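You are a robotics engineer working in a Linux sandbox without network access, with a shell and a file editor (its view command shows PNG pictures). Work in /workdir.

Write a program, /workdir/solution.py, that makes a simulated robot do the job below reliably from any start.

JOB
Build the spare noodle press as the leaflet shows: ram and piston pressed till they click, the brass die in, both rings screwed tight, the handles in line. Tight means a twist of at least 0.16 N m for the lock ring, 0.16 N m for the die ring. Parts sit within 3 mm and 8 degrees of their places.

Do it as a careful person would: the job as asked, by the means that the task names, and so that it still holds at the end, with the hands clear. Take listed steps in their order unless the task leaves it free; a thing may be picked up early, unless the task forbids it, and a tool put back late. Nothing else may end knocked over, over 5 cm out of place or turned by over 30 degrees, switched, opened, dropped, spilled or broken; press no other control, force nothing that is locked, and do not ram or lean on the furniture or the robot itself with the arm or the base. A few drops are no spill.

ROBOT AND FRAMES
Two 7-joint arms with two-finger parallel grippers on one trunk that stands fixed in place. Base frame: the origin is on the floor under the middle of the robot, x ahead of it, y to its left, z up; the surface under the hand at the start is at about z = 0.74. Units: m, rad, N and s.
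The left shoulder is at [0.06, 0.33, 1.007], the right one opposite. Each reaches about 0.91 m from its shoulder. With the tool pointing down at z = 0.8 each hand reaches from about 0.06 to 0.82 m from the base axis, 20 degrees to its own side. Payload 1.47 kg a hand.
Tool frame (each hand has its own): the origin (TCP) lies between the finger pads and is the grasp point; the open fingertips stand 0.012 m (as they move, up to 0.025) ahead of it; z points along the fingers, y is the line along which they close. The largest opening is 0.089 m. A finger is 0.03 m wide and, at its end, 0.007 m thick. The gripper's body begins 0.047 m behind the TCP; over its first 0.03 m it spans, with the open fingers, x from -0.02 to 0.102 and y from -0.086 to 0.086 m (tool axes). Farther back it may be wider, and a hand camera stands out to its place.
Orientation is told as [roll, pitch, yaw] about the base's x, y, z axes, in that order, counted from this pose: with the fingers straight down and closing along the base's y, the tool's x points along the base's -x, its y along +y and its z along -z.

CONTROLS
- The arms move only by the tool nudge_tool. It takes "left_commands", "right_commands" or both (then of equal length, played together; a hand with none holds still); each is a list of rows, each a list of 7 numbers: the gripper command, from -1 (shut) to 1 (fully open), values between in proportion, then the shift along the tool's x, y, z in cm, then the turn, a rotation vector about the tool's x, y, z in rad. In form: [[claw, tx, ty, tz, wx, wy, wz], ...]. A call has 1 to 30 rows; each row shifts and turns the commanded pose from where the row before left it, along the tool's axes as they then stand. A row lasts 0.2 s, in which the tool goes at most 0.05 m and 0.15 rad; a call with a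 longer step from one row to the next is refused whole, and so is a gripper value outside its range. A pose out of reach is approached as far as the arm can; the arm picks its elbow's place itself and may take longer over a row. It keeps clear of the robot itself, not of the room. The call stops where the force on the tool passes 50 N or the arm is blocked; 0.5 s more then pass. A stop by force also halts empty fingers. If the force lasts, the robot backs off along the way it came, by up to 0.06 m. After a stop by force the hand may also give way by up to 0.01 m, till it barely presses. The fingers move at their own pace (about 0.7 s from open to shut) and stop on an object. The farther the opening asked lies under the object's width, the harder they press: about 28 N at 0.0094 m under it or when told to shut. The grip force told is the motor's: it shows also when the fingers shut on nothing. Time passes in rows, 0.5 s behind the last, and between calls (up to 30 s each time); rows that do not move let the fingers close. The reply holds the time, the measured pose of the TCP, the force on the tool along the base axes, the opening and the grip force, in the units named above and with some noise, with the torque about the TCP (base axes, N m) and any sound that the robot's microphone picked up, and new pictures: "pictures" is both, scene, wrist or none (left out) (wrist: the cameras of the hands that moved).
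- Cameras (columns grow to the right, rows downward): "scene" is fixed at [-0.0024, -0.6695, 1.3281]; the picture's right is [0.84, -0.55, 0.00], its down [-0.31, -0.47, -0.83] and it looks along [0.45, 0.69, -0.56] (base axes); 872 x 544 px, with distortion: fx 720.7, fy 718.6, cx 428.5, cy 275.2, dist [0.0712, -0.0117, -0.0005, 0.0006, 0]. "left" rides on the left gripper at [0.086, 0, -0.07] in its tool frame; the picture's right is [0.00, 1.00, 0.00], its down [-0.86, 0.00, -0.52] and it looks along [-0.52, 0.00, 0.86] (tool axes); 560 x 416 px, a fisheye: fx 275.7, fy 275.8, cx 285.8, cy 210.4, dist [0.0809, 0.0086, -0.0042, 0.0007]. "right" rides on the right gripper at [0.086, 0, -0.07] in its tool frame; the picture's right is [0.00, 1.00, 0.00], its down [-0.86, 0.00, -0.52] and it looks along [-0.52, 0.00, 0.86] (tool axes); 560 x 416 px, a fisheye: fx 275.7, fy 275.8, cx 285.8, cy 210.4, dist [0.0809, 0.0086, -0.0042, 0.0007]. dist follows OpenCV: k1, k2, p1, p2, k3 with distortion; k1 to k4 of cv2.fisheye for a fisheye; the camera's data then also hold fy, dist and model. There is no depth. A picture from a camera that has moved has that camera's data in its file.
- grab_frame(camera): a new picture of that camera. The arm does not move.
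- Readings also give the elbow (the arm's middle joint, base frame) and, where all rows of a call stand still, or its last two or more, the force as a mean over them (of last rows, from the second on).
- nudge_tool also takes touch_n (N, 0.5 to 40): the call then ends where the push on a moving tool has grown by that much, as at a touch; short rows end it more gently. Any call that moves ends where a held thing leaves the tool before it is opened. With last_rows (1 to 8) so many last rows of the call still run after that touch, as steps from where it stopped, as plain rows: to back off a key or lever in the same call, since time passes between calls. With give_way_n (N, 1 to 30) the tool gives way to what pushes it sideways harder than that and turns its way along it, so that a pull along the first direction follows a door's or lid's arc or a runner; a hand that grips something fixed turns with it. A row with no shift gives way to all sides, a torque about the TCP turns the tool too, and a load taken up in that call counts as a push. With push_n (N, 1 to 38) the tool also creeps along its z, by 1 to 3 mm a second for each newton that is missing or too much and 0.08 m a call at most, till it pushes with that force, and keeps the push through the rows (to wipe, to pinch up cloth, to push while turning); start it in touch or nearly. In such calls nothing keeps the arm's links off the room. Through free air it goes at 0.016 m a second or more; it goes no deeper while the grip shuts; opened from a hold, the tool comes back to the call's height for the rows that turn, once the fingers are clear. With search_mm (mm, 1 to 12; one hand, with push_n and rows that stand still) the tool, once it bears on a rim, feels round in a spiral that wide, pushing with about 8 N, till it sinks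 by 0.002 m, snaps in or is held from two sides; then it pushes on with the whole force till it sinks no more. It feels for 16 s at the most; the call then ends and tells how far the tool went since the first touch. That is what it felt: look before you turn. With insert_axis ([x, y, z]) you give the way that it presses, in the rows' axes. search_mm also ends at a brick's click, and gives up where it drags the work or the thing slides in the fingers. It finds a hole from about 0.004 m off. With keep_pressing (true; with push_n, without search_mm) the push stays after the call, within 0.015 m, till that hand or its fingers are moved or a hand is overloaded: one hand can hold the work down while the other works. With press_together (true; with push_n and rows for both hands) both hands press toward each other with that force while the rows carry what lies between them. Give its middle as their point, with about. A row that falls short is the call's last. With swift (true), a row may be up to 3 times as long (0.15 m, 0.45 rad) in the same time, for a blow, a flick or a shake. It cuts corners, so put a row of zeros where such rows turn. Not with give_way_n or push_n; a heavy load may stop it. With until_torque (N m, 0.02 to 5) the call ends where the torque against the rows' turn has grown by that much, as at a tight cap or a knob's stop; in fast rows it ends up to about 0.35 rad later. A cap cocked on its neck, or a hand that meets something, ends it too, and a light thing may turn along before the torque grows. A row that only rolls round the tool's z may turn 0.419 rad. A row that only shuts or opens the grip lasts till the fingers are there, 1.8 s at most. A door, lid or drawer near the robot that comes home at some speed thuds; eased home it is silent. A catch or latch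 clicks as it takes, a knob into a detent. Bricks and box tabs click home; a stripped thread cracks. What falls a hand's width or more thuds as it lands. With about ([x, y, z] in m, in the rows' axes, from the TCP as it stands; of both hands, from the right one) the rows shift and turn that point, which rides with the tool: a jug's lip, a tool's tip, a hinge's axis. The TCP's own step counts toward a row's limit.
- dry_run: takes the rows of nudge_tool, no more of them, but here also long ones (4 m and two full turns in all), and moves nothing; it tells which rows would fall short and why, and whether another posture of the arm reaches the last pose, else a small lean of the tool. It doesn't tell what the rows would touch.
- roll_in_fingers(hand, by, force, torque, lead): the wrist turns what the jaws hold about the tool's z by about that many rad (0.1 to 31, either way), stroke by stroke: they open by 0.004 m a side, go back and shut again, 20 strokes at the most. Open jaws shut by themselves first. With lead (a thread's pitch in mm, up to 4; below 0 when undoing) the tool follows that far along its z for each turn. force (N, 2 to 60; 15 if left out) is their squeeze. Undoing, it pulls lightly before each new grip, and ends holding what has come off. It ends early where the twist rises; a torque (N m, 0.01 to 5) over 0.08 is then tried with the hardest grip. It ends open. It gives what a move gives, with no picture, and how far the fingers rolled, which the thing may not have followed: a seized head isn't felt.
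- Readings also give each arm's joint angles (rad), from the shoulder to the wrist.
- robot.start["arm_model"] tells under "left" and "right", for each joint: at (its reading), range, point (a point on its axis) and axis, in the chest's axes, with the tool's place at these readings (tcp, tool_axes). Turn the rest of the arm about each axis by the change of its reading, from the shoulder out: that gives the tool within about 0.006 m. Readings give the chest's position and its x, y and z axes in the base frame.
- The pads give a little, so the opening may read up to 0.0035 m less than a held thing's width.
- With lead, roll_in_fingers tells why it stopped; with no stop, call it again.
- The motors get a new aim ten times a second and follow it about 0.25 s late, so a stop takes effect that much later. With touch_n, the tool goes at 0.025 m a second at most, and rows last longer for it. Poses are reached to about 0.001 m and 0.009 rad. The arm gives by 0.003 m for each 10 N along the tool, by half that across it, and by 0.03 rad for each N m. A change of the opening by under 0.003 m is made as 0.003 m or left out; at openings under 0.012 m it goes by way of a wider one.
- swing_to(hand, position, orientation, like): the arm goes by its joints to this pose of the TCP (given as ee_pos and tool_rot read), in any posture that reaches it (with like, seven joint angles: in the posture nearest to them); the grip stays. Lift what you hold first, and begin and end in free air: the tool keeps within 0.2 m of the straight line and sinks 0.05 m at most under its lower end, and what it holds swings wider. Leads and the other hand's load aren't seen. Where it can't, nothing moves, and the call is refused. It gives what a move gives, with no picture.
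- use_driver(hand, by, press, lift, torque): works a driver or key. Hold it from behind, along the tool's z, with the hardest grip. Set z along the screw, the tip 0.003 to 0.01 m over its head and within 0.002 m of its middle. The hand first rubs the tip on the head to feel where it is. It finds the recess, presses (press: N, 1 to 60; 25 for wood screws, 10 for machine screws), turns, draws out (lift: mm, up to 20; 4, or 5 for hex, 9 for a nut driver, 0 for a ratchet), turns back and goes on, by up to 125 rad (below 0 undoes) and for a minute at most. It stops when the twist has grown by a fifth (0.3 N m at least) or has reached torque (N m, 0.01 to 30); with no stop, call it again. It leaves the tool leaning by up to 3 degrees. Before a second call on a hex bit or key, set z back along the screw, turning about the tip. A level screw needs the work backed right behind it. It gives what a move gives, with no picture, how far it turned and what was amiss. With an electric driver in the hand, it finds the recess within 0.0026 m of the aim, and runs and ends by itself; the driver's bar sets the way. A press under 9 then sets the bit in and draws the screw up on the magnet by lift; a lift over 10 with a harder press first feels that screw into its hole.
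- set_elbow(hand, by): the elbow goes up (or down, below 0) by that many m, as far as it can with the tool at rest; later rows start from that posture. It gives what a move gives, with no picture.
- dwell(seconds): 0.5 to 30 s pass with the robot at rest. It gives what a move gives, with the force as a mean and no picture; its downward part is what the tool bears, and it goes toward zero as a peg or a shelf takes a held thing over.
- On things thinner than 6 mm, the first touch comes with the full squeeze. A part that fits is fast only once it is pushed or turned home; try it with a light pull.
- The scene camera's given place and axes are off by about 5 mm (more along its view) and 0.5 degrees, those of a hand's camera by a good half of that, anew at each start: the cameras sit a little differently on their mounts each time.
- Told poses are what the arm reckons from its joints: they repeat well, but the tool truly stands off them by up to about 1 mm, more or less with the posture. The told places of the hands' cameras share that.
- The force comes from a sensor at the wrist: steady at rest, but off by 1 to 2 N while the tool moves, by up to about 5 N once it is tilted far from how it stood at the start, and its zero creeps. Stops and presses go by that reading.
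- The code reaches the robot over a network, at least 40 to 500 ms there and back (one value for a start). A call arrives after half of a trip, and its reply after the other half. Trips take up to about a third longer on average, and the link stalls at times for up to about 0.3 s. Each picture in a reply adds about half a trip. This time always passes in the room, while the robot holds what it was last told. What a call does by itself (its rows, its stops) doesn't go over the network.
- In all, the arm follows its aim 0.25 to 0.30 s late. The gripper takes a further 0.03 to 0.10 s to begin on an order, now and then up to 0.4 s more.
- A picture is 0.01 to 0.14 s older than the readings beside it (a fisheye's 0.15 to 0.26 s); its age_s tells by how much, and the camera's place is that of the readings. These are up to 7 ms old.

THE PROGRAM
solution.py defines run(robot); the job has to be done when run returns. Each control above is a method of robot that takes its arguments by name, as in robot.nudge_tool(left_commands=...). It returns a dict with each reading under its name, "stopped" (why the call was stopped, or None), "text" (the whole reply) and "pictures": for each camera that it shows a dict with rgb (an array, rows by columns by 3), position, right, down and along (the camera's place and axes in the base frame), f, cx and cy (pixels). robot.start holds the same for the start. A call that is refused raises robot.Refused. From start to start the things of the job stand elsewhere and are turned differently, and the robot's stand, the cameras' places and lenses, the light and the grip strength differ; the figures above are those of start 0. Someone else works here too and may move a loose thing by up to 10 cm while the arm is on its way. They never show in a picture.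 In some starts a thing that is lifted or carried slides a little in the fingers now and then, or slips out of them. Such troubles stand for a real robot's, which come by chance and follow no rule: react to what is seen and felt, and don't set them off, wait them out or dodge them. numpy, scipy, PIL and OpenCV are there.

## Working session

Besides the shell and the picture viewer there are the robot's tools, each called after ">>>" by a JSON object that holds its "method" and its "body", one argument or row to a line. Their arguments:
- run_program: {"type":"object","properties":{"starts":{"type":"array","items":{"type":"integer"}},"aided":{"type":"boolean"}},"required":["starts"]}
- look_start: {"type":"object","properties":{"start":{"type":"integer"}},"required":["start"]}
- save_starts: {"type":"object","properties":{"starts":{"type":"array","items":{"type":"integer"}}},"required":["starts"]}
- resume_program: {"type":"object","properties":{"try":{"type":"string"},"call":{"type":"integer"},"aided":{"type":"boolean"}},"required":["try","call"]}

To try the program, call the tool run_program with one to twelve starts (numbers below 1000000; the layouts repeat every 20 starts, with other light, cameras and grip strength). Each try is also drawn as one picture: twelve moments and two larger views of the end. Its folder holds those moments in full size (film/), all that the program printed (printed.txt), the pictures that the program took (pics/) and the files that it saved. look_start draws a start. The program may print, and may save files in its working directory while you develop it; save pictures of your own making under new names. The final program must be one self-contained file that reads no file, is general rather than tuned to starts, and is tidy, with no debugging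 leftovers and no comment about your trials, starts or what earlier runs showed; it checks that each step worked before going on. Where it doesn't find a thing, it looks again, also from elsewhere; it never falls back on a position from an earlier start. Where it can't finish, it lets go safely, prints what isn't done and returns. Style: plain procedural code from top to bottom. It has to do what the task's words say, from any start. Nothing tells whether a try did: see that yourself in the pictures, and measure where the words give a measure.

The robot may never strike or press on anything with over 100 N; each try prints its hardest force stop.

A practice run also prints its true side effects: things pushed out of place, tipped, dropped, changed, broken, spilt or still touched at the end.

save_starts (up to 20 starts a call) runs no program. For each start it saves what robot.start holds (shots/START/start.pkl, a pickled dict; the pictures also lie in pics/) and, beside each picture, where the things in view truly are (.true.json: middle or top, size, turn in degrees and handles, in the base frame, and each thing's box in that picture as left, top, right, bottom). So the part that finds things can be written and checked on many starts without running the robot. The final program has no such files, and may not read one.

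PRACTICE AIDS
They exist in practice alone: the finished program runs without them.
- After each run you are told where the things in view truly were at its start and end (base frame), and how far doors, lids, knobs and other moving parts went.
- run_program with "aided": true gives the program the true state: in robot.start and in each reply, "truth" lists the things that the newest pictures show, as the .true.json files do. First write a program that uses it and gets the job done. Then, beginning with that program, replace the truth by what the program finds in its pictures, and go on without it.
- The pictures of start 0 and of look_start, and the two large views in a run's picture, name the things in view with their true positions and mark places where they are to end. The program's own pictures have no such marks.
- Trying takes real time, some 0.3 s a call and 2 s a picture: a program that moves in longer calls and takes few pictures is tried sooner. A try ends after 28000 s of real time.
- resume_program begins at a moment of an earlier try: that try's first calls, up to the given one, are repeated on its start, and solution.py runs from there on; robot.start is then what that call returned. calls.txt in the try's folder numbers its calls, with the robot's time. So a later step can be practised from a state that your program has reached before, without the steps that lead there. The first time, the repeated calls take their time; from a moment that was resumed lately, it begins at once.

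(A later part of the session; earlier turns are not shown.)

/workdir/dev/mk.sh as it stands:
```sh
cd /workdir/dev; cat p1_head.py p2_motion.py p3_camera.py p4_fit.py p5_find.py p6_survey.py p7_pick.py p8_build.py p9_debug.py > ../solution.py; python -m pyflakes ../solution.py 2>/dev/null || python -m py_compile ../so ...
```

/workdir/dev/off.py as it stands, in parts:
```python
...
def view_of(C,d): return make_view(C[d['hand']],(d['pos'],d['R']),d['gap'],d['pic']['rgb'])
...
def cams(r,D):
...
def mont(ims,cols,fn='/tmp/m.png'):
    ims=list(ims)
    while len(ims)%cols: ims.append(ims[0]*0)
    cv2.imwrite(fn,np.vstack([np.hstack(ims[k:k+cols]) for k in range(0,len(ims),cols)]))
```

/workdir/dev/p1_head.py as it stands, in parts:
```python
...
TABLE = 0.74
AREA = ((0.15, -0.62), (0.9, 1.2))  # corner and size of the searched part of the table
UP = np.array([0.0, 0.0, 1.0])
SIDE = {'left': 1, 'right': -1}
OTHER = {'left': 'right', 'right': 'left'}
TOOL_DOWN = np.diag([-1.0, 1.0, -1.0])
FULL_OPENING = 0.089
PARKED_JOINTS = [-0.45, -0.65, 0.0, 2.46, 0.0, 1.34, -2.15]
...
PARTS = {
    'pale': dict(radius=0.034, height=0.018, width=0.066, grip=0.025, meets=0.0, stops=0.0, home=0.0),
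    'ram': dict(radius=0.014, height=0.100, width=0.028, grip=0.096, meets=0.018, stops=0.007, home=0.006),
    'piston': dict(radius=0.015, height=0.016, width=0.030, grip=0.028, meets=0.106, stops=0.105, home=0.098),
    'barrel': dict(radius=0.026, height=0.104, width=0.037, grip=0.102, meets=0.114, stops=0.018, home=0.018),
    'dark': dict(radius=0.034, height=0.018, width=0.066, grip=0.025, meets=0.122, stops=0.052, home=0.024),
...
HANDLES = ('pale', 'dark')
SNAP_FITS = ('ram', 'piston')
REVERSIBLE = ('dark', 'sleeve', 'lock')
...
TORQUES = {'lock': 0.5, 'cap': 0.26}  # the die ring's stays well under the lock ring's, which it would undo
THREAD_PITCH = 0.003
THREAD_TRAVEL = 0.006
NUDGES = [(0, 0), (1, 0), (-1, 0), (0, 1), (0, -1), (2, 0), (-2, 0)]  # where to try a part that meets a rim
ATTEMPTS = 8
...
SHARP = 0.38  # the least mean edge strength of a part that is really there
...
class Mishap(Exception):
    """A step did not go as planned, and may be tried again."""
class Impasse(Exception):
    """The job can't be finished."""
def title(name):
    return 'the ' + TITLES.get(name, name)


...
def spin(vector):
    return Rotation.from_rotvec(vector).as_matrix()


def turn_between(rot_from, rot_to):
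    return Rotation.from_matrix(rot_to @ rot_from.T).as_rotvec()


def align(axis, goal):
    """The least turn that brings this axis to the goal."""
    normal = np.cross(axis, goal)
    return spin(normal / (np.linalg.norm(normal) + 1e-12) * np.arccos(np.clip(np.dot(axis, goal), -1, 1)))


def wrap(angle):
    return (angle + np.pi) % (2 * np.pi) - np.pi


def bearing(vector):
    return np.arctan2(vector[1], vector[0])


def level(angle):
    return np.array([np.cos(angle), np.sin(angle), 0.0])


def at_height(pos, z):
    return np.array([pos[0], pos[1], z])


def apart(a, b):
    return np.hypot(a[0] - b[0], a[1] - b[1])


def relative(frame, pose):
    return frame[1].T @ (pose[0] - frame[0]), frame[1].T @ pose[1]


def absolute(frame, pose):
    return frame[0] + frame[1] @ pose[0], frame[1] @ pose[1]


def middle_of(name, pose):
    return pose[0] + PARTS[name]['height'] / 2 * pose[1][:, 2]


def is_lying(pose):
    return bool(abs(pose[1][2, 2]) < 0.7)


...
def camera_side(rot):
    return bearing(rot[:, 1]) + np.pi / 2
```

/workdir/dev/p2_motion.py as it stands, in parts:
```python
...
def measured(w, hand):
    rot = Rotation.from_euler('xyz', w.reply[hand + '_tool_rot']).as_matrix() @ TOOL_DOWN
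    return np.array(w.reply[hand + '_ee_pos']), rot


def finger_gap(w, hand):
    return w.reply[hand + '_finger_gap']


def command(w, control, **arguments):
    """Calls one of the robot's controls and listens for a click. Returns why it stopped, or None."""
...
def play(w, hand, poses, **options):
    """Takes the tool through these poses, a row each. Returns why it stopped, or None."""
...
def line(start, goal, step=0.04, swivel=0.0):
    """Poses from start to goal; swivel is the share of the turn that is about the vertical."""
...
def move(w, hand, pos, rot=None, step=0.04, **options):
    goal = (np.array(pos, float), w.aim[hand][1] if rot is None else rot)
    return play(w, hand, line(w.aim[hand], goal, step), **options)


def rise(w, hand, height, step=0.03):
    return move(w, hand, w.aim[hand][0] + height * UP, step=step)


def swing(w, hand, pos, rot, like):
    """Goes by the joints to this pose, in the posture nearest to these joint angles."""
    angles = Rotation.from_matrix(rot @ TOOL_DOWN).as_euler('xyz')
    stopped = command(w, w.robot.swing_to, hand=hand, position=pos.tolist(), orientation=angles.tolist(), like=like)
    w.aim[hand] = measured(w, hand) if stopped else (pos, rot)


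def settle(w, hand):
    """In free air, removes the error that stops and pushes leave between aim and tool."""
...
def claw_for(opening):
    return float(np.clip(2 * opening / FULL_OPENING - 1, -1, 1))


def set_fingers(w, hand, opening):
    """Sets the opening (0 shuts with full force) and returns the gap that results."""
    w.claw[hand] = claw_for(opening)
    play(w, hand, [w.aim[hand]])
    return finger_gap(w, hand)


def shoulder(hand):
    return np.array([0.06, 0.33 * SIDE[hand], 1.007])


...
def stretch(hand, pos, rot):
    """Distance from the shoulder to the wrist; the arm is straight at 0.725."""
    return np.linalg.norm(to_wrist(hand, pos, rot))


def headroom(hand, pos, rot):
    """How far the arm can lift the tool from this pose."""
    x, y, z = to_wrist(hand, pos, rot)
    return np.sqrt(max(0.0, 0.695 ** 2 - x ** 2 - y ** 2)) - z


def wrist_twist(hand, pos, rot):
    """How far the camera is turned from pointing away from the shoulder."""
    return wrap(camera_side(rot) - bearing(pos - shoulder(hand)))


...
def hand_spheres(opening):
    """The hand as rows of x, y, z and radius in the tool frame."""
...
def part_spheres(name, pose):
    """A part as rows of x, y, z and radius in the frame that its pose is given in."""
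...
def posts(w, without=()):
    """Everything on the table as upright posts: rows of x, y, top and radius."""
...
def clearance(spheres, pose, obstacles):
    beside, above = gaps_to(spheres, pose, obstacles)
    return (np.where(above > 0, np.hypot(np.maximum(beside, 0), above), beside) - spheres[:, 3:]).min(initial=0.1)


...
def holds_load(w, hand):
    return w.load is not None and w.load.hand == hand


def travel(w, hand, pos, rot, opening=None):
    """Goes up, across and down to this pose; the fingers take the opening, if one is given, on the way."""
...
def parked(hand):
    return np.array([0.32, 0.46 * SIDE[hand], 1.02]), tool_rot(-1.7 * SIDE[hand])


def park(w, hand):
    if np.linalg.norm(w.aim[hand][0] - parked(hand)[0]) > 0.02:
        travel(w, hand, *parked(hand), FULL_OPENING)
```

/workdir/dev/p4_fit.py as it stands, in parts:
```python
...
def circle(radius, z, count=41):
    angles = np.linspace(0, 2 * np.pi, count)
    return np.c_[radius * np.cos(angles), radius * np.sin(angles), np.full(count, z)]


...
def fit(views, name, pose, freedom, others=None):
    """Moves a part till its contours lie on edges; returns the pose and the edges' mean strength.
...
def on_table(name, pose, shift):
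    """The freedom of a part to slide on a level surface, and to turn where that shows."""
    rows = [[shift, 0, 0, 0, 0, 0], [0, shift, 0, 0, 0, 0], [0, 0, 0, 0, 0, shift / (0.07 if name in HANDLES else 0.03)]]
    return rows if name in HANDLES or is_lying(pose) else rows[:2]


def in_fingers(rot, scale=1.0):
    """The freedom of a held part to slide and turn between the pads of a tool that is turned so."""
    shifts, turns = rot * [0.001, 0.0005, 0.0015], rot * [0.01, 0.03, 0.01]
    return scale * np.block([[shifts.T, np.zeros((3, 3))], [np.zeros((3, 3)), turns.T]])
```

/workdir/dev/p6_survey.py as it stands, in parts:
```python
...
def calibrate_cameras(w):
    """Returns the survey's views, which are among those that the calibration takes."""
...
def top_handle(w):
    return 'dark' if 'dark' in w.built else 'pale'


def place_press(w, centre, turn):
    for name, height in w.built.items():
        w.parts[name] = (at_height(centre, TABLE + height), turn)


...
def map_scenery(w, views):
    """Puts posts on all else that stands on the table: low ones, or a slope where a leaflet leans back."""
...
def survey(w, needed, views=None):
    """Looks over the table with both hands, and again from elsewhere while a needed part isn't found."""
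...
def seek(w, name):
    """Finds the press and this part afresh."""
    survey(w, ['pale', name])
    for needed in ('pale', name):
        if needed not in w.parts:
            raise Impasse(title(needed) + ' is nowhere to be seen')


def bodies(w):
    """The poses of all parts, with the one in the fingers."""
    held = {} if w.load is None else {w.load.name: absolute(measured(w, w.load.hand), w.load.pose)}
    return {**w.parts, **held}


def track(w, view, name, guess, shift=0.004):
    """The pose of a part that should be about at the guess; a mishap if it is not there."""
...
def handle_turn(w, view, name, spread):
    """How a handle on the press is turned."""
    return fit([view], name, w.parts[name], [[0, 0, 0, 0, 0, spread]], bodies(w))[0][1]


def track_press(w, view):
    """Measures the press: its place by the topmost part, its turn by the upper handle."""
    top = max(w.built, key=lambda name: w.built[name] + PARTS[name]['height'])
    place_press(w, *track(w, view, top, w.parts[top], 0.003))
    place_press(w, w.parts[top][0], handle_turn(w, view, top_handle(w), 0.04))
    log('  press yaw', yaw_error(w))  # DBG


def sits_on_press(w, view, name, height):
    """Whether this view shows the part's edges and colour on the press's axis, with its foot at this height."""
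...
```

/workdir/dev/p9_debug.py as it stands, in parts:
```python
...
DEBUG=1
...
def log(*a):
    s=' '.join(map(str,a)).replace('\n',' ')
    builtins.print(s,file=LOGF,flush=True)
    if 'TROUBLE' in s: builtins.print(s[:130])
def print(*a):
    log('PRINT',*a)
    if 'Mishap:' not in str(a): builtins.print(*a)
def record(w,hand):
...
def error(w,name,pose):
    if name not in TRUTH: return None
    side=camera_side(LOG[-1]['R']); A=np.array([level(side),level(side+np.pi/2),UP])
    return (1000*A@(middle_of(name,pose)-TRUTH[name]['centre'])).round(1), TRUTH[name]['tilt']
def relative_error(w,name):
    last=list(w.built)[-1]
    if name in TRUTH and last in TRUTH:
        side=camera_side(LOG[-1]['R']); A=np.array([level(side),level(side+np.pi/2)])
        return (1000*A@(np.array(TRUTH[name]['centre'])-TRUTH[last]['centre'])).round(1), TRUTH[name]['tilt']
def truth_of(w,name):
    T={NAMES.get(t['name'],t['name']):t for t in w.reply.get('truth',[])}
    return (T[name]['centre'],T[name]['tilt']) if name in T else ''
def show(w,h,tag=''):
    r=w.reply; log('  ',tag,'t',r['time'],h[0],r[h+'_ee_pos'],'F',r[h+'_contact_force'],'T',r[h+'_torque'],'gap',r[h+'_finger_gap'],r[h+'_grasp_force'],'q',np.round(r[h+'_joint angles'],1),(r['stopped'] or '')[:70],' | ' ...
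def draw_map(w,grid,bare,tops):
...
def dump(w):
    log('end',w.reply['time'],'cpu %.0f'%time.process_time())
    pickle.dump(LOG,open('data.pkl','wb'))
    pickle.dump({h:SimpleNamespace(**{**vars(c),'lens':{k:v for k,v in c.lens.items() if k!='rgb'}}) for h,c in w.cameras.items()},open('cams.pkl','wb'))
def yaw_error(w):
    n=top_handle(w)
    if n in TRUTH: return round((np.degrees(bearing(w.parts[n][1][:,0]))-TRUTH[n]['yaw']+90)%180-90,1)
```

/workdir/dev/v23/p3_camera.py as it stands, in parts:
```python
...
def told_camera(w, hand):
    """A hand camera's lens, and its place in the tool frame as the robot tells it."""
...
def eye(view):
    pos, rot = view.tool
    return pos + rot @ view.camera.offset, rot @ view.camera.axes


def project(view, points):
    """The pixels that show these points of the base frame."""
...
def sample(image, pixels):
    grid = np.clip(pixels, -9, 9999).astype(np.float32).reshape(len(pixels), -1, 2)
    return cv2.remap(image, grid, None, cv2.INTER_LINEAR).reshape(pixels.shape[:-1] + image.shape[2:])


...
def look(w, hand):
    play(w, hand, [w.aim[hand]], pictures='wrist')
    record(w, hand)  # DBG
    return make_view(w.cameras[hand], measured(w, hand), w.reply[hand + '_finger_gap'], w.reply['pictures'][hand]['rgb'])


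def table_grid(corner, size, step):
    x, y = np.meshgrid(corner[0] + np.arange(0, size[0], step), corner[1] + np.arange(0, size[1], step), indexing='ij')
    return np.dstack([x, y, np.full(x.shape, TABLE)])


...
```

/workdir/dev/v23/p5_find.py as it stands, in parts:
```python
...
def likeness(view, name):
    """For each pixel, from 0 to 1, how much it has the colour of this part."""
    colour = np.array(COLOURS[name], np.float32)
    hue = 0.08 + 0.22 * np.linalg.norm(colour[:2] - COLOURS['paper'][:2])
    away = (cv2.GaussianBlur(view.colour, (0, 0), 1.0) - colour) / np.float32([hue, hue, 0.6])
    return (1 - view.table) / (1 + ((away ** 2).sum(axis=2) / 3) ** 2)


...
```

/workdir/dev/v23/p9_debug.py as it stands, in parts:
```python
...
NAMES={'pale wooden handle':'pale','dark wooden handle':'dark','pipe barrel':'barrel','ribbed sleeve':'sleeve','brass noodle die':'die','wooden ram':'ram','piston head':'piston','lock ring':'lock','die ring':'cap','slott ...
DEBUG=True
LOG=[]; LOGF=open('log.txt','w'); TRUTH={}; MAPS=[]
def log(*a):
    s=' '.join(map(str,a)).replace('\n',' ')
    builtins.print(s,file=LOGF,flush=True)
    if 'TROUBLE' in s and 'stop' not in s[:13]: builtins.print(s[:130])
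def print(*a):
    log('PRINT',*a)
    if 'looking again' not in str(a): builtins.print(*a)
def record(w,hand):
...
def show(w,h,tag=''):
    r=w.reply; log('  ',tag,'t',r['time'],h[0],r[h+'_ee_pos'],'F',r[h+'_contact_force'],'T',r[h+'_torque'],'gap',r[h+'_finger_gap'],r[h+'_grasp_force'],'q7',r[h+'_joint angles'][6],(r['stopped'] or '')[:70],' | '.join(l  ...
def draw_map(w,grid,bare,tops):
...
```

```bash
cd /workdir/dev; cat > p7_pick.py <<'E'


# ---------------------------------------------------------------- picking up and putting down

def pose_merit(hand, pos, rot, spheres, obstacles):
    """Rates a hand pose by its room, the arm's stretch, the tool's lean and the wrist's twist."""
    reach = max(stretch(hand, pos, rot), stretch(hand, pos + 0.12 * UP, rot))
    lean = np.arccos(np.clip(-rot[2, 2], -1, 1)) + abs(rot[2, 1])
    room = clearance(spheres, (pos, rot), obstacles)
    return (0.3 * min(room, 0.025) + 4 * min(room - 0.005, 0) - 0.02 * reach - 0.1 * max(0, reach - 0.66)
            - 5 * max(0, reach - 0.7) - 0.03 * lean - 0.01 * max(0, abs(wrist_twist(hand, pos, rot)) - 2.0))


def grasp_point(name, pose, rot):
    """Where the TCP goes to take this part with the tool turned so."""
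    if is_lying(pose):
        pads = pose[0] + min(0.028, PARTS[name]['height'] / 2 - 0.008 * (name == 'sleeve')) * pose[1][:, 2]
        height = max(pads[2] + 0.014, TABLE + 0.002 + abs(rot[2]) @ [0.012, 0.03, 0.023])
        return pads + (height - pads[2]) / rot[2, 2] * rot[:, 2]
    pads = middle_of(name, pose) + (PARTS[name]['grip'] - PARTS[name]['height'] / 2 - 0.018) * UP
    return pads - 0.018 * rot[:, 2] + 0.012 * abs(rot[2, 0]) * UP


def plan_grasp(w, name, ignored=None):
    """The best grasp of a part, unlike those that met something: merit, hand, the tool's turn and the opening."""
    pose = w.parts[name]
    leans = [(pitch, 0) for pitch in (0, 0.2, -0.2, 0.35, -0.35)]
    if name in HANDLES:
        sides = bearing(pose[1][:, 0]) + np.array([0, np.pi])
    elif is_lying(pose):
        sides = [bearing(-pose[1][:, 2])]
        leans = [(pitch, roll) for pitch in (0, 0.2, -0.2, 0.35, -0.35, -0.55) for roll in (0, 0.2, -0.2, 0.35, -0.35)]
    else:
        sides = np.radians(np.arange(0, 360, 15))
    obstacles, options = posts(w, without=[name, ignored]), []
    for spare in (0.022, 0.011):
        opening = min(FULL_OPENING, PARTS[name]['width'] + spare)
        for rot in (tool_rot(side, *lean) for side in sides for lean in leans):
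            pos = grasp_point(name, pose, rot)
            tried = sum(apart(pos, place) < 0.02 and abs(rot[:, 1] @ turn[:, 1]) > 0.9 and opening == width
                        for place, turn, width in w.blocked)
            for hand in SIDE:
                merit = pose_merit(hand, pos, rot, hand_spheres(opening), obstacles) + 0.5 * spare - 0.1 * tried
                options.append((merit, hand, rot, opening))
    return max(options, key=lambda option: option[0])


def end_for_end(name, pose):
    """The other way in which a lying part might point."""
    middle = pose[0] + (0.046 if name == 'ram' else PARTS[name]['height'] / 2) * pose[1][:, 2]
    turn = spin(np.pi * UP)
    return middle + turn @ (pose[0] - middle), turn @ pose[1]


def tell_ends_apart(w, name):
    """Looks at a lying part from the side, where its two ends differ most."""
    pose = w.parts[name]
    middle, stations = middle_of(name, pose), []
    for hand in SIDE:
        for side in bearing(pose[1][:, 2]) + np.array([0.5, -0.5]) * np.pi:
            shift = 0.06 * np.cos(side - bearing(shoulder(hand) - middle)) + 0.02
            pos = middle + 0.12 * UP + shift * level(side)
            for rot in (tool_rot(side, pitch) for pitch in (0.0, 0.3, -0.3)):
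                stations.append((pose_merit(hand, pos, rot, hand_spheres(FULL_OPENING), posts(w)), hand, pos, rot))
    _, hand, pos, rot = max(stations, key=lambda station: station[0])
    park(w, OTHER[hand])
    travel(w, hand, pos, rot, FULL_OPENING)
    view = look(w, hand)
    like, ways = likeness(view, name), []
    for guess in (pose, end_for_end(name, pose)):
        seen, edges = fit([view], name, guess, on_table(name, guess, 0.004))
        tip = seen[0] + circle(0.002, PARTS[name]['height'] - 0.003) @ seen[1].T
        ways.append((edges + 0.2 * (name == 'ram') * sample(like, project(view, tip)).mean(), seen))
    log('  ends', [round(float(m), 2) for m, _ in ways])  # DBG
    w.parts[name] = track(w, view, name, max(ways, key=lambda way: way[0])[1])


def shut_on(w, hand, name, pose):
    """Grips a part and returns where the pads have brought it: midway between them, and square to them."""
    if abs(set_fingers(w, hand, 0) - PARTS[name]['width']) > 0.004:
        show(w, hand, 'missed')  # DBG
        raise Mishap('the fingers missed ' + title(name))
    local = relative(measured(w, hand), pose)
    axis = local[1][:, 0 if name in HANDLES else 2]
    turn = align(axis, axis * [1, 0, 1] / np.hypot(axis[0], axis[2])) @ local[1]
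    return absolute(measured(w, hand), (local[0] * [1, 0, 1], turn))


def take_load(w, hand, name, view, pose):
    """Notes a part's pose in the fingers, and how a free fit sees it there, to tell a slide from later."""
    looks = fit([view], name, pose, in_fingers(view.tool[1]))[0]
    w.parts.pop(name, None)
    w.load = SimpleNamespace(name=name, hand=hand, pose=relative(view.tool, pose), looks=relative(view.tool, looks))


def check_load(w, view):
    """Makes sure that the part is still held, and follows it if it slid; depth is the least sure in one view."""
    load = w.load
    seen, edges = fit([view], load.name, absolute(view.tool, load.looks), in_fingers(view.tool[1], 1.5))
    seen = relative(view.tool, seen)
    shift, turn = seen[0] - load.looks[0], turn_between(load.looks[1], seen[1])
    sight = middle_of(load.name, seen) - view.camera.offset
    sideways = np.cross(middle_of(load.name, seen) - middle_of(load.name, load.looks), sight / np.linalg.norm(sight))
    log('  load', load.name, 'edges %.2f side %.1f' % (edges, 1000 * np.linalg.norm(sideways)), 1000 * shift, turn, 'err', error(w, load.name, absolute(view.tool, load.pose)))  # DBG
    if edges < SHARP - 0.04 or abs(view.gap - PARTS[load.name]['width']) > 0.005:
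        raise Mishap(title(load.name) + ' is no longer well held')
    if np.linalg.norm(sideways) > 0.001 or np.linalg.norm(shift) > 0.0035 or np.linalg.norm(turn) > 0.07:
        load.pose, load.looks = (load.pose[0] + shift, spin(turn) @ load.pose[1]), seen
        log('  SLID', load.name, 'err', error(w, load.name, absolute(view.tool, load.pose)))  # DBG


def pick_up(w, name):
    _, hand, rot, opening = plan_grasp(w, name)
    log('plan', name, hand, 'merit %.3f room %.3f stretch %.3f twist %.2f lean %.2f roll %.2f open %.3f' % (_, clearance(hand_spheres(opening), (grasp_point(name, w.parts[name], rot), rot), posts(w, [name])), stretch(hand, grasp_point(name, w.parts[name], rot), rot), wrist_twist(hand, w.parts[name][0], rot), np.arccos(np.clip(-rot[2, 2], -1, 1)), rot[2, 1], opening))  # DBG
    park(w, OTHER[hand])
    travel(w, hand, grasp_point(name, w.parts[name], rot) + 0.09 * UP, rot, opening)
    pose = track(w, look(w, hand), name, w.parts[name])
    rot = spin(turn_between(w.parts[name][1], pose[1])[2] * UP) @ rot
    w.parts[name], pos = pose, grasp_point(name, pose, rot)
    if move(w, hand, pos + 0.05 * UP, rot) or move(w, hand, pos, step=0.005, touch_n=6):
        show(w, hand, 'met')  # DBG
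        w.blocked.append((pos, rot, opening))
        raise Mishap('the fingers met something near ' + title(name))
    held = shut_on(w, hand, name, track(w, look(w, hand), name, pose, 0.002))
    held = (held[0] + (pose[0][2] - held[0][2]) / rot[2, 2] * rot[:, 2], held[1])
    view = look(w, hand)
    take_load(w, hand, name, view, fit([view], name, held, on_table(name, held, 0.0015), w.parts)[0])
    log('  held', name, 'err', error(w, name, absolute(view.tool, w.load.pose)))  # DBG
    show(w, hand, 'gripped')  # DBG
    if rise(w, hand, 0.045, step=0.015):
        raise Mishap(title(name) + ' was lost as it was lifted')


def holding_pose(w, foot, side, axis=UP):
    """The tool pose, with the camera at this bearing, that holds the load with this foot and axis."""
    offset, turn = w.load.pose
    rot = align(tool_rot(side) @ turn[:, 2], axis) @ tool_rot(side)
    return foot - rot @ offset, rot


def resting_hold(w, place, side):
    """The tool pose that has the load on the table, as it is held, with its middle over this place."""
    part = PARTS[w.load.name]
    axis = tool_rot(side) @ w.load.pose[1][:, 2]
    if is_lying(w.load.pose):
        axis, height = level(bearing(axis)), part['radius']
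    else:
        axis, height = np.sign(axis[2]) * UP, part['height'] / 2
    return holding_pose(w, at_height(place, TABLE + height) - part['height'] / 2 * axis, side, axis)


def let_go(w, hand):
    set_fingers(w, hand, finger_gap(w, hand) + 0.02)
    if holds_load(w, hand):
        w.load = None


def put_down(w, place, side):
    name, hand = w.load.name, w.load.hand
    pos, rot = resting_hold(w, place, side)
    travel(w, hand, pos + 0.04 * UP, rot)
    move(w, hand, pos - 0.008 * UP, step=0.004, touch_n=3)
    show(w, hand, 'set down')  # DBG
    w.parts[name] = absolute((pos, rot), w.load.pose)
    let_go(w, hand)
    rise(w, hand, 0.09)


def room_at(w, points):
    """How far these points lie within the bare table."""
    return sample(w.room, ((points[..., :2] - AREA[0]) / 0.01)[..., ::-1])


def put_aside(w):
    """Sets the load down on a roomy spot."""
    hand, obstacles = w.load.hand, posts(w)
    spheres = np.vstack([hand_spheres(FULL_OPENING), part_spheres(w.load.name, w.load.pose)])
    spots, options = table_grid((0.28, -0.39), (0.37, 0.79), 0.03).reshape(-1, 3), []
    for spot in spots[room_at(w, spots) > 0.04]:
        alone = min([0.14] + [apart(spot, pose[0]) for pose in w.parts.values()])
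        for side in camera_side(w.aim[hand][1]) + np.arange(4) * np.pi / 2:
            merit = pose_merit(hand, *resting_hold(w, spot, side), spheres, obstacles)
            options.append((merit + 0.1 * alone - 0.02 * apart(spot, w.aim[hand][0]), spot, side))
    if not options:
        raise Impasse('there is no room on the table')
    put_down(w, *max(options, key=lambda option: option[0])[1:])


def make_room(w, name):
    """If a part is hemmed in, puts aside the loose part that is most in the way."""
    merit = plan_grasp(w, name)[0]
    if merit < -0.015:
        near = [other for other, pose in w.parts.items()
                if other != name and other not in w.built and apart(pose[0], w.parts[name][0]) < 0.2]
        gains = [(min(plan_grasp(w, name, other)[0], plan_grasp(w, other)[0]) - merit, other) for other in near]
        log('TROUBLE cramped', name, '%.3f' % merit, [(round(g, 3), o) for g, o in gains])  # DBG
        if gains and max(gains)[0] > 0.012:
            pick_up(w, max(gains)[1])
            put_aside(w)


# ---------------------------------------------------------------- turning a part over

def reach_across(w, hand, pos, side):
    """Tips the tool, with its camera at this bearing, till it points at the other hand from this place."""
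    travel(w, hand, [0.42, 0.2 * SIDE[hand], 1.02], tool_rot(side / 2))
    if move(w, hand, pos, spin([-SIDE[hand] * np.pi / 2, 0, 0]) @ tool_rot(side)):
        raise Mishap(f'the {hand} hand was stopped as it reached across')
    show(w, hand, 'across')  # DBG


def point_down(w, hand):
    """Backs off a tool that reaches across, and points it down again."""
    if w.aim[hand][1][2, 2] > -0.7:
        move(w, hand, w.aim[hand][0] - 0.1 * w.aim[hand][1][:, 2], step=0.025)
        move(w, hand, [0.4, 0.24 * SIDE[hand], 1.02], tool_rot(0.6 * SIDE[hand]))
        show(w, hand, 'down again')  # DBG


def hand_over(w):
    """Offers a part that was lying or upside down so that the other hand can take it by its top."""
    name, giver, lying = w.load.name, w.load.hand, is_lying(w.load.pose)
    taker, foot = OTHER[giver], np.array([0.42, 0.0, 0.97])
    axis = UP if lying else level(SIDE[taker] * np.pi / 2)
    reach_across(w, giver, foot + [0, 0.02 * SIDE[giver], 0.03], SIDE[giver] * np.pi / 2)
    rot = align(w.aim[giver][1] @ w.load.pose[1][:, 2], axis) @ w.aim[giver][1]
    if move(w, giver, foot - rot @ w.load.pose[0], rot):
        raise Mishap(title(name) + ' was lost as it was turned')
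    grip, opening = PARTS[name]['grip'] + 0.006 * (name == 'ram'), PARTS[name]['width'] + 0.024
    if lying:
        travel(w, taker, foot + (grip + 0.06) * axis, tool_rot(np.pi), opening)
    else:
        set_fingers(w, taker, opening)
        reach_across(w, taker, foot + (grip + 0.06) * axis, 0.0)
    view = look(w, taker)
    pose, edges = fit([view], name, bodies(w)[name], in_fingers(w.aim[giver][1], 1.5))
    log('  offered edges %.2f' % edges, 1000 * (pose[0] - foot), 'err', error(w, name, pose))  # DBG
    if edges < SHARP - 0.06 or move(w, taker, pose[0] + grip * pose[1][:, 2], step=0.005, touch_n=6):
        show(w, taker, 'not taken')  # DBG
        raise Mishap(title(name) + ' could not be handed over')
    pose = relative(measured(w, taker), shut_on(w, taker, name, pose))
    show(w, taker, 'taken')  # DBG
    let_go(w, giver)
    w.load = SimpleNamespace(name=name, hand=taker, pose=pose, looks=pose)
    point_down(w, giver)
    park(w, giver)
    point_down(w, taker)
    view = look(w, taker)
    pose, edges = fit([view], name, bodies(w)[name], in_fingers(view.tool[1], 1.5))
    log('  taken edges %.2f' % edges, 'err', error(w, name, pose))  # DBG
    take_load(w, taker, name, view, pose)
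E
cat > p8_build.py <<'E'


# ---------------------------------------------------------------- the place to build

def holder_pose(centre, end):
    return at_height(centre + 0.112 * level(end), TABLE + 0.032), tool_rot(end, pitch=-0.44)


def plan_holder(centre, direction, obstacles):
    """The best hand and end to hold the handles by: merit, hand, bearing of that end."""
    options = []
    for end in (direction, direction + np.pi):
        pos, rot = holder_pose(centre, end)
        room = min(clearance(hand_spheres(0.07), (pos - back * rot[:, 2], rot), obstacles) for back in (0, 0.08))
        for hand in SIDE:
            own_side = np.cos(end - bearing(shoulder(hand) - centre))
            options.append((min(room, 0.015) - 0.05 * max(0, 0.6 - own_side) + 0.002 * own_side, hand, end))
    return max(options)


def site_faults(w, centre, direction):
    """By how much a site lacks reach, or room to hold the press, to screw on it and to take the other parts."""
    body = part_spheres('pale', (centre, spin(direction * UP)))
    above = np.array([[0, 0, 0.15, 0.11], [0, 0, 0.22, 0.11]])
    lacks = [0.012 - plan_holder(centre, direction, w.scenery)[0],
             0.01 - clearance(above, (centre, np.eye(3)), w.scenery),
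             max(apart(centre, shoulder(hand)) for hand in SIDE) - 0.59,
             0.004 - (room_at(w, body[3:-3]) - body[3:-3, 3]).min()]
    for name, pose in w.parts.items():
        if name != 'pale':
            around = part_spheres(name, pose)
            if name == 'dark' or is_lying(pose):
                across = np.cross(UP, pose[1][:, 0 if name == 'dark' else 2]) * (PARTS[name]['width'] / 2 + 0.014)
                fingers = grasp_point(name, pose, TOOL_DOWN) + [across, -across]
                around = np.vstack([around, np.c_[fingers, [0.012, 0.012]]])
                lacks.append(0.085 - min(apart(centre, finger) for finger in fingers))
            gaps = np.linalg.norm(around[:, None, :2] - body[:, :2], axis=2) - around[:, 3:] - body[:, 3]
            lacks += [2 * (0.012 - gaps.min()), 0.085 - apart(centre, pose[0])]
    return np.maximum(lacks, 0).sum()


def free_sites(w):
    """The places and directions in which the pale handle can be laid down: cost, centre, direction."""
    obstacles, sites = posts(w, without=['pale']), []
    for direction in np.radians(np.arange(0, 180, 15)):
        turn = spin(direction * UP)
        for centre in table_grid((0.32, -0.16), (0.25, 0.33), 0.02).reshape(-1, 3):
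            body = part_spheres('pale', (centre, turn))
            room = min((room_at(w, body) - body[:, 3]).min() + 0.002,
                       clearance(body - [*centre, 0], (centre, np.eye(3)), obstacles),
                       clearance(hand_spheres(0.086), (centre + 0.025 * UP, tool_rot(direction)), obstacles))
            if room > 0.006:
                cost = site_faults(w, centre, direction) + 0.01 * apart(centre, (0.45, 0)) - 0.1 * min(room, 0.03)
                sites.append((cost, centre, direction))
    return sites


def choose_site(w):
    """Moves the pale handle to where both arms can work on it, unless it lies well already."""
    centre, turn = w.parts['pale']
    present = site_faults(w, centre, bearing(turn[:, 0]))
    log('site faults %.4f' % present)  # DBG
    if present > 0.002 and any(cost < present - 0.006 for cost, _, _ in free_sites(w)):
        make_room(w, 'pale')
        pick_up(w, 'pale')
        _, centre, direction = min(free_sites(w), key=lambda site: site[0], default=(0, centre, bearing(turn[:, 0])))
        log('new site', _, centre, direction)  # DBG
        hand = w.load.hand
        side = min(direction, direction + np.pi, key=lambda side: abs(wrist_twist(hand, centre, tool_rot(side))))
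        put_down(w, centre, side)
        w.parts['pale'] = track(w, look(w, hand), 'pale', w.parts['pale'])


# ---------------------------------------------------------------- putting parts on

def foot_height(w):
    return bodies(w)[w.load.name][0][2] - TABLE


def lower(w):
    """Lowers the load by feel; tells whether it went down to where it is let go."""
    hand, part = w.load.hand, PARTS[w.load.name]
    goal = part['stops'] - 0.006 * (w.load.name != 'dark')
    for force in (3, 3, 6, 6, 6):
        before = foot_height(w)
        move(w, hand, w.aim[hand][0] + (goal - before) * UP, step=0.004, touch_n=force)
        show(w, hand, 'lower %s foot %.4f' % (w.load.name, foot_height(w)))  # DBG
        if finger_gap(w, hand) < part['width'] - 0.006:
            raise Mishap(title(w.load.name) + ' left the fingers')
        if foot_height(w) < part['stops'] + 0.0035:
            return True
        if force > 3 and before - foot_height(w) < 0.0015:
            break
    return foot_height(w) < min(part['stops'] + 0.006, part['meets'] - 0.012)


def press_home(w):
    """Pushes the load straight down; tells whether it clicked."""
    hand = w.load.hand
    for force in (20, 24, 28):
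        if not w.clicked:
            play(w, hand, [w.aim[hand]] * 8, push_n=force, insert_axis=(-w.aim[hand][1][2]).tolist())
            show(w, hand, 'press foot %.4f' % foot_height(w))  # DBG
    rise(w, hand, 0.004, step=0.002)
    return w.clicked


def placing_side(w):
    """The camera's bearing that suits the arm best for putting the load on; a handle goes on in line."""
    name, hand = w.load.name, w.load.hand
    centre, turn = w.parts['pale']
    sides = bearing(turn[:, 0]) + np.radians([0, 180] if name in HANDLES else np.arange(0, 360, 15))
    spheres, obstacles = hand_spheres(PARTS[name]['width'] + 0.02), posts(w, without=w.built)
    merits = [pose_merit(hand, *holding_pose(w, centre + PARTS[name]['stops'] * UP, side), spheres, obstacles)
              - 0.001 * abs(wrap(side - camera_side(w.aim[hand][1]))) for side in sides]
    return sides[np.argmax(merits)]


def put_on(w):
    """Measures load and press in one picture and lowers the load; where it meets a rim, tries a little aside."""
    name, hand, side = w.load.name, w.load.hand, placing_side(w)
    meets = PARTS[name]['meets']
    aside = 0.07 * level(side + np.pi / 2) if name in HANDLES else -0.025 * level(side)
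    for ahead, across in NUDGES:
        travel(w, hand, *holding_pose(w, w.parts['pale'][0] + (meets + 0.03) * UP + aside, side))
        view = look(w, hand)
        check_load(w, view)
        track_press(w, view)
        foot = w.parts['pale'][0] + 0.0013 * (ahead * level(side) + across * level(side + np.pi / 2))
        if move(w, hand, *holding_pose(w, foot + (meets + 0.01) * UP, side), step=0.02):
            raise Mishap(title(name) + ' was lost over the press')
        settle(w, hand)
        if DEBUG > 1: look(w, hand); log('  over', name, relative_error(w, name))  # DBG
        if lower(w) and (name not in SNAP_FITS or press_home(w)):
            let_go(w, hand)
            move(w, hand, at_height(w.aim[hand][0], 0.93))
            return
        log('TROUBLE rim', name, '%.4f' % foot_height(w))  # DBG
        rise(w, hand, meets + 0.03 - foot_height(w), step=0.01)
    raise Mishap(title(name) + ' does not go on')


def hover(w, hand, opening):
    """Brings a hand over the press, where its camera sees it well."""
    centre = w.parts['pale'][0]
    travel(w, hand, at_height(centre, 0.94), tool_rot(bearing(centre - shoulder(hand)) + 1.5), opening)


def fell_into_place(w, name):
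    """Looks on the press for a part that got away. One that has yet to click is left there to be taken again."""
    hand = min(SIDE, key=lambda hand: apart(w.parts['pale'][0], shoulder(hand)))
    park(w, OTHER[hand])
    hover(w, hand, FULL_OPENING)
    loose = name in SNAP_FITS and not w.clicked
    height = PARTS[name]['stops' if loose else 'home']
    if not sits_on_press(w, look(w, hand), name, height):
        return False
    w.parts[name] = (w.parts['pale'][0] + height * UP, np.eye(3))
    return True


def fetch(w, name):
    """Takes a part in the fingers, right way up."""
    if is_lying(w.parts[name]) and name not in REVERSIBLE:
        tell_ends_apart(w, name)
    make_room(w, name)
    upright = w.parts[name][1][2, 2] > 0.7
    pick_up(w, name)
    if not upright:
        hand_over(w)


def add_part(w, name, again):
    """Puts the next part on the press, and sees that it sits there."""
    on_press = again and name not in w.parts and 'pale' in w.parts and fell_into_place(w, name)
    if not on_press and (again or name not in w.parts or 'pale' not in w.parts):
        seek(w, name)
    if not on_press and len(w.built) == 1:
        choose_site(w)
    if not on_press or (name in SNAP_FITS and not w.clicked):
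        fetch(w, name)
        hand, w.clicked = w.load.hand, False
        put_on(w)
        if not sits_on_press(w, look(w, hand), name, PARTS[name]['home']):
            raise Mishap(title(name) + ' does not sit on the press')
    w.built[name], w.clicked = PARTS[name]['home'], False
    place_press(w, *w.parts['pale'])


# ---------------------------------------------------------------- screwing

def pinch_handles(w):
    """Pinches both handles at one end, which brings them in line; returns the hand that holds them."""
    centre, turn = w.parts['dark']
    _, hand, end = plan_holder(centre, bearing(turn[:, 0]), posts(w, without=w.built))
    park(w, OTHER[hand])
    pos, rot = holder_pose(centre, end)
    travel(w, hand, pos - 0.09 * rot[:, 2], rot, 0.07)
    if move(w, hand, pos, step=0.005, touch_n=6) or not 0.024 < set_fingers(w, hand, 0) < 0.034:
        show(w, hand, 'not holding')  # DBG
        raise Mishap('the handles could not be pinched in line')
    show(w, hand, 'holding')  # DBG
    return hand


def turn_ring(w, hand, name, angle):
    """Turns a ring in the fingers and notes how far down its thread it is; tells whether it came tight."""
    stopped = command(w, w.robot.roll_in_fingers, hand=hand, by=angle, force=20, torque=TORQUES[name],
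                      lead=float(np.sign(angle) * 1000 * THREAD_PITCH))
    show(w, hand, 'rolled')  # DBG
    w.aim[hand], w.claw[hand] = measured(w, hand), claw_for(finger_gap(w, hand))
    sunk = np.sign(angle) * abs(w.reply.get('fingers rolled', 0)) / (2 * np.pi) * THREAD_PITCH
    w.built[name] = np.clip(w.built[name] - sunk, PARTS[name]['home'] - THREAD_TRAVEL, PARTS[name]['home'])
    place_press(w, *w.parts['pale'])
    if stopped and 'torque asked for' not in stopped:
        raise Mishap(f'{title(name)} stopped turning: {stopped}')
    return bool(stopped)


def screw(w, name, again):
    """One hand holds the handles in line while the other screws a ring tight."""
    if again:
        seek(w, name)
    holder = pinch_handles(w)
    hand = OTHER[holder]
    hover(w, hand, PARTS[name]['width'] + 0.014)
    track_press(w, look(w, hand))
    start = w.parts[name][0] + (PARTS[name]['grip'] - 0.002) * UP
    if move(w, hand, at_height(start, 0.93)) or move(w, hand, start, step=0.005, touch_n=6):
        raise Mishap('the fingers met something near ' + title(name))
    if not any(turn_ring(w, hand, name, 20) for _ in range(3)):
        raise Mishap(title(name) + ' does not come tight')
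    if PARTS[name]['home'] - w.built[name] < 0.7 * THREAD_TRAVEL:
        turn_ring(w, hand, name, -10)
        raise Mishap(title(name) + ' jammed before it was down')
    move(w, hand, at_height(w.aim[hand][0], 0.94))
    withdraw(w, holder)
    view = look(w, hand)
    track_press(w, view)
    if not sits_on_press(w, view, name, w.built[name]):
        raise Mishap(title(name) + ' does not sit on the press')
    log('  line %.1f' % np.degrees(turn_between(handle_turn(w, view, 'pale', 0.08), w.parts['dark'][1])[2]))  # DBG
    if abs(turn_between(handle_turn(w, view, 'pale', 0.08), w.parts['dark'][1])[2]) > 0.1:
        raise Mishap('the handles are not in line')
    park(w, holder)


# ---------------------------------------------------------------- the job

def withdraw(w, hand):
    """Opens a hand and backs it out along its fingers."""
    let_go(w, hand)
    pos, rot = w.aim[hand]
    if rot[2, 2] < -0.7 and pos[2] < 1.1:
        move(w, hand, pos - np.clip(headroom(hand, pos, rot), 0.01, 0.09) * rot[:, 2], step=0.02)


def clear_hands(w):
    """Frees both hands, puts down what is held, and rights a wrist that has flipped over."""
    if w.load is not None and abs(finger_gap(w, w.load.hand) - PARTS[w.load.name]['width']) > 0.008:
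        w.load = None
    for hand in sorted(SIDE, key=lambda hand: (holds_load(w, hand), w.aim[hand][1][2, 2])):
        if not holds_load(w, hand):
            withdraw(w, hand)
        point_down(w, hand)
    if w.load is not None:
        park(w, OTHER[w.load.hand])
        put_aside(w)
    for hand in SIDE:
        if w.reply[hand + '_joint angles'][5] < 0:
            rise(w, hand, min(1.04 - w.aim[hand][0][2], headroom(hand, *w.aim[hand])))
            swing(w, hand, *parked(hand), PARKED_JOINTS)


def persist(w, step, name=None):
    """Does a step; after a mishap it clears the hands and has the step look again and start anew."""
    for attempt in range(ATTEMPTS):
        try:
            if attempt:
                clear_hands(w)
            return step(w, name, attempt > 0)
        except Mishap as mishap:
            print(f'Mishap: {mishap}')
            log('TROUBLE', str(mishap)[:100], w.reply['time'], truth_of(w, name))  # DBG
    raise Impasse('one mishap follows another')


def get_ready(w, name, again):
    survey(w, PARTS, calibrate_cameras(w))


def stand_clear(w, name, again):
    for hand in SIDE:
        park(w, hand)


def give_up(w, impasse, steps):
    """Tells what isn't done, and lets go safely."""
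    undone = [('put on ' if step is add_part else 'tighten ') + title(name) for step, name in steps if name]
    print(f'Stopping, as {impasse}. Not done: {", ".join(undone) or "move the hands clear"}.')
    try:
        clear_hands(w)
        stand_clear(w, None, True)
    except (Mishap, Impasse) as trouble:
        print(f'The hands could not be put away: {trouble}')


def run(robot):
    w = SimpleNamespace(robot=robot, reply=robot.start, aim={}, claw={}, cameras={}, parts={}, built={'pale': 0.0},
                        load=None, clicked=False, scenery=np.zeros((0, 4)), room=None, blocked=[])
    for hand in SIDE:
        w.aim[hand], w.claw[hand], w.cameras[hand] = measured(w, hand), 1.0, told_camera(w, hand)
    steps = [(get_ready, None), (add_part, 'ram'), (add_part, 'piston'), (add_part, 'barrel'), (add_part, 'dark'),
             (add_part, 'sleeve'), (add_part, 'lock'), (screw, 'lock'), (add_part, 'die'), (add_part, 'cap'),
             (screw, 'cap'), (stand_clear, None)]
    for done, (step, name) in enumerate(steps):
        try:
            persist(w, step, name)
        except Impasse as impasse:
            give_up(w, impasse, steps[done:])
            dump(w)  # DBG
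            return
    print('The noodle press is built.')
    dump(w)  # DBG
E
python - <<'E'
s=open('/workdir/dev/p9_debug.py').read()
s=s.replace("DEBUG=True","DEBUG=1").replace("if 'looking again' not in str(a)","if 'Mishap:' not in str(a)").replace("'q7',r[h+'_joint angles'][6]","'q',np.round(r[h+'_joint angles'],1)")
s=s.replace("if 'TROUBLE' in s and 'stop' not in s[:13]","if 'TROUBLE' in s")
s+='''def yaw_error(w):
    n=top_handle(w)
    if n in TRUTH: return round((np.degrees(bearing(w.parts[n][1][:,0]))-TRUTH[n]['yaw']+90)%180-90,1)
'''
open('/workdir/dev/p9_debug.py','w').write(s)
E
sh mk.sh
cat > t12.py <<'E'
from off import *
for f in ('p6_survey','p7_pick','p8_build'): exec(compile(open(f'/workdir/dev/{f}.py').read(),f,'exec'))
import sys
log=lambda *a:None
ims=[]
def draw_map(w,grid,bare,tops):
    im=np.zeros(bare.shape+(3,),np.uint8); im[bare]=(60,130,60); im=cv2.resize(im,None,fx=4,fy=4,interpolation=cv2.INTER_NEAREST)
    px=lambda x,y:(int((y-AREA[0][1])*400+2),int((x-AREA[0][0])*400+2))
    for x,y,t,r in posts(w): cv2.circle(im,px(x,y),max(1,int(r*400)),(255,int(min(255,(t-TABLE)*900)),int(min(255,(t-TABLE)*900))),-1)
    ims.append(im)
for r in sorted(glob.glob('/workdir/runs/02[23]_start*')):
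    D=pickle.load(open(r+'/data.pkl','rb')); C=pickle.load(open(r+'/cams.pkl','rb'))
    views=[view_of(C,D[k]) for k in (0,1,2,3,4,9,10,11,12,13)]
    w=SimpleNamespace(parts=dict(D[18]['parts']),built={'pale':0.0},blocked=[],load=None)
    map_scenery(w,views); t=time.time()
    c,R=w.parts['pale']; pres=site_faults(w,c,bearing(R[:,0])); S=free_sites(w); b=min(S,key=lambda s:s[0],default=None)
    print(r[-2:],'present %.3f'%pres,len(S),b and (round(b[0],3),b[1][:2],round(b[2],1)),'%.1fs'%(time.time()-t),' '.join('%s %.0f/%.1f'%(n[:2],1000*g[0],np.arccos(np.clip(-g[2][2,2],-1,1))) for n in PARTS for g in [plan_grasp(w,n)]))
mont(ims,4)
E
python t12.py
```

```text
1503 ../solution.py
62 present 0.000 1002 (np.float64(-0.003), array([0.44, 0.02]), np.float64(2.1)) 2.0s pa 9/0.0 ra 3/0.0 pi 7/0.0 ba 9/0.0 da 13/0.0 sl 7/0.0 lo 11/0.0 di 8/0.0 ca 7/0.0
63 present 0.154 60 (np.float64(0.001), array([ 0.4 , -0.14]), np.float64(1.6)) 0.6s pa 7/0.0 ra -5/0.2 pi 2/0.0 ba 10/0.0 da 9/0.0 sl 9/0.0 lo 7/0.0 di 8/0.0 ca 6/0.0
64 present 0.022 241 (np.float64(-0.002), array([ 0.5 , -0.02]), np.float64(1.0)) 0.9s pa 9/0.0 ra 8/0.0 pi 9/0.0 ba 6/0.0 da 10/0.0 sl 8/0.0 lo 12/0.0 di 7/0.0 ca 6/0.0
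65 present 0.149 168 (np.float64(-0.0), array([ 0.52, -0.04]), np.float64(0.5)) 0.8s pa 8/0.0 ra 5/0.0 pi -1/0.2 ba 9/0.0 da 10/0.0 sl 8/0.0 lo 10/0.0 di 5/0.0 ca 2/0.0
66 present 0.002 331 (np.float64(-0.002), array([ 0.48, -0.08]), np.float64(1.0)) 1.0s pa -2/0.0 ra -13/0.3 pi 8/0.0 ba 3/0.0 da 11/0.0 sl 8/0.0 lo 6/0.0 di 6/0.0 ca 5/0.0
67 present 0.000 931 (np.float64(-0.003), array([ 0.42, -0.02]), np.float64(1.8)) 1.6s pa 11/0.0 ra 5/0.0 pi 8/0.0 ba 8/0.0 da 6/0.0 sl 13/0.0 lo 9/0.0 di 10/0.0 ca 11/0.0
68 present 0.000 514 (np.float64(-0.003), array([0.46, 0.  ]), np.float64(0.8)) 1.5s pa 9/0.0 ra 8/0.0 pi 9/0.0 ba 8/0.0 da 10/0.0 sl 11/0.0 lo 13/0.0 di 10/0.0 ca 10/0.0
69 present 0.155 401 (np.float64(-0.002), array([0.46, 0.1 ]), np.float64(0.3)) 1.3s pa 8/0.0 ra 8/0.0 pi 10/0.0 ba 11/0.0 da 12/0.0 sl 10/0.0 lo 10/0.0 di 13/0.0 ca 6/0.0
70 present 0.000 471 (np.float64(-0.003), array([0.44, 0.  ]), np.float64(1.0)) 1.9s pa 8/0.0 ra 5/0.0 pi 8/0.0 ba 11/0.0 da 12/0.0 sl 10/0.0 lo 10/0.0 di 11/0.0 ca 10/0.0
71 present 0.156 55 (np.float64(-0.001), array([0.54, 0.  ]), np.float64(0.5)) 0.7s pa 8/0.0 ra 7/0.0 pi 10/0.0 ba 11/0.0 da 4/0.0 sl 8/0.0 lo 9/0.0 di 7/0.0 ca 10/0.0
72 present 0.045 508 (np.float64(-0.003), array([0.48, 0.  ]), np.float64(1.8)) 1.2s pa 8/0.0 ra 1/0.0 pi 9/0.0 ba 5/0.0 da 10/0.0 sl 9/0.0 lo 12/0.0 di 7/0.0 ca 8/0.0
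```

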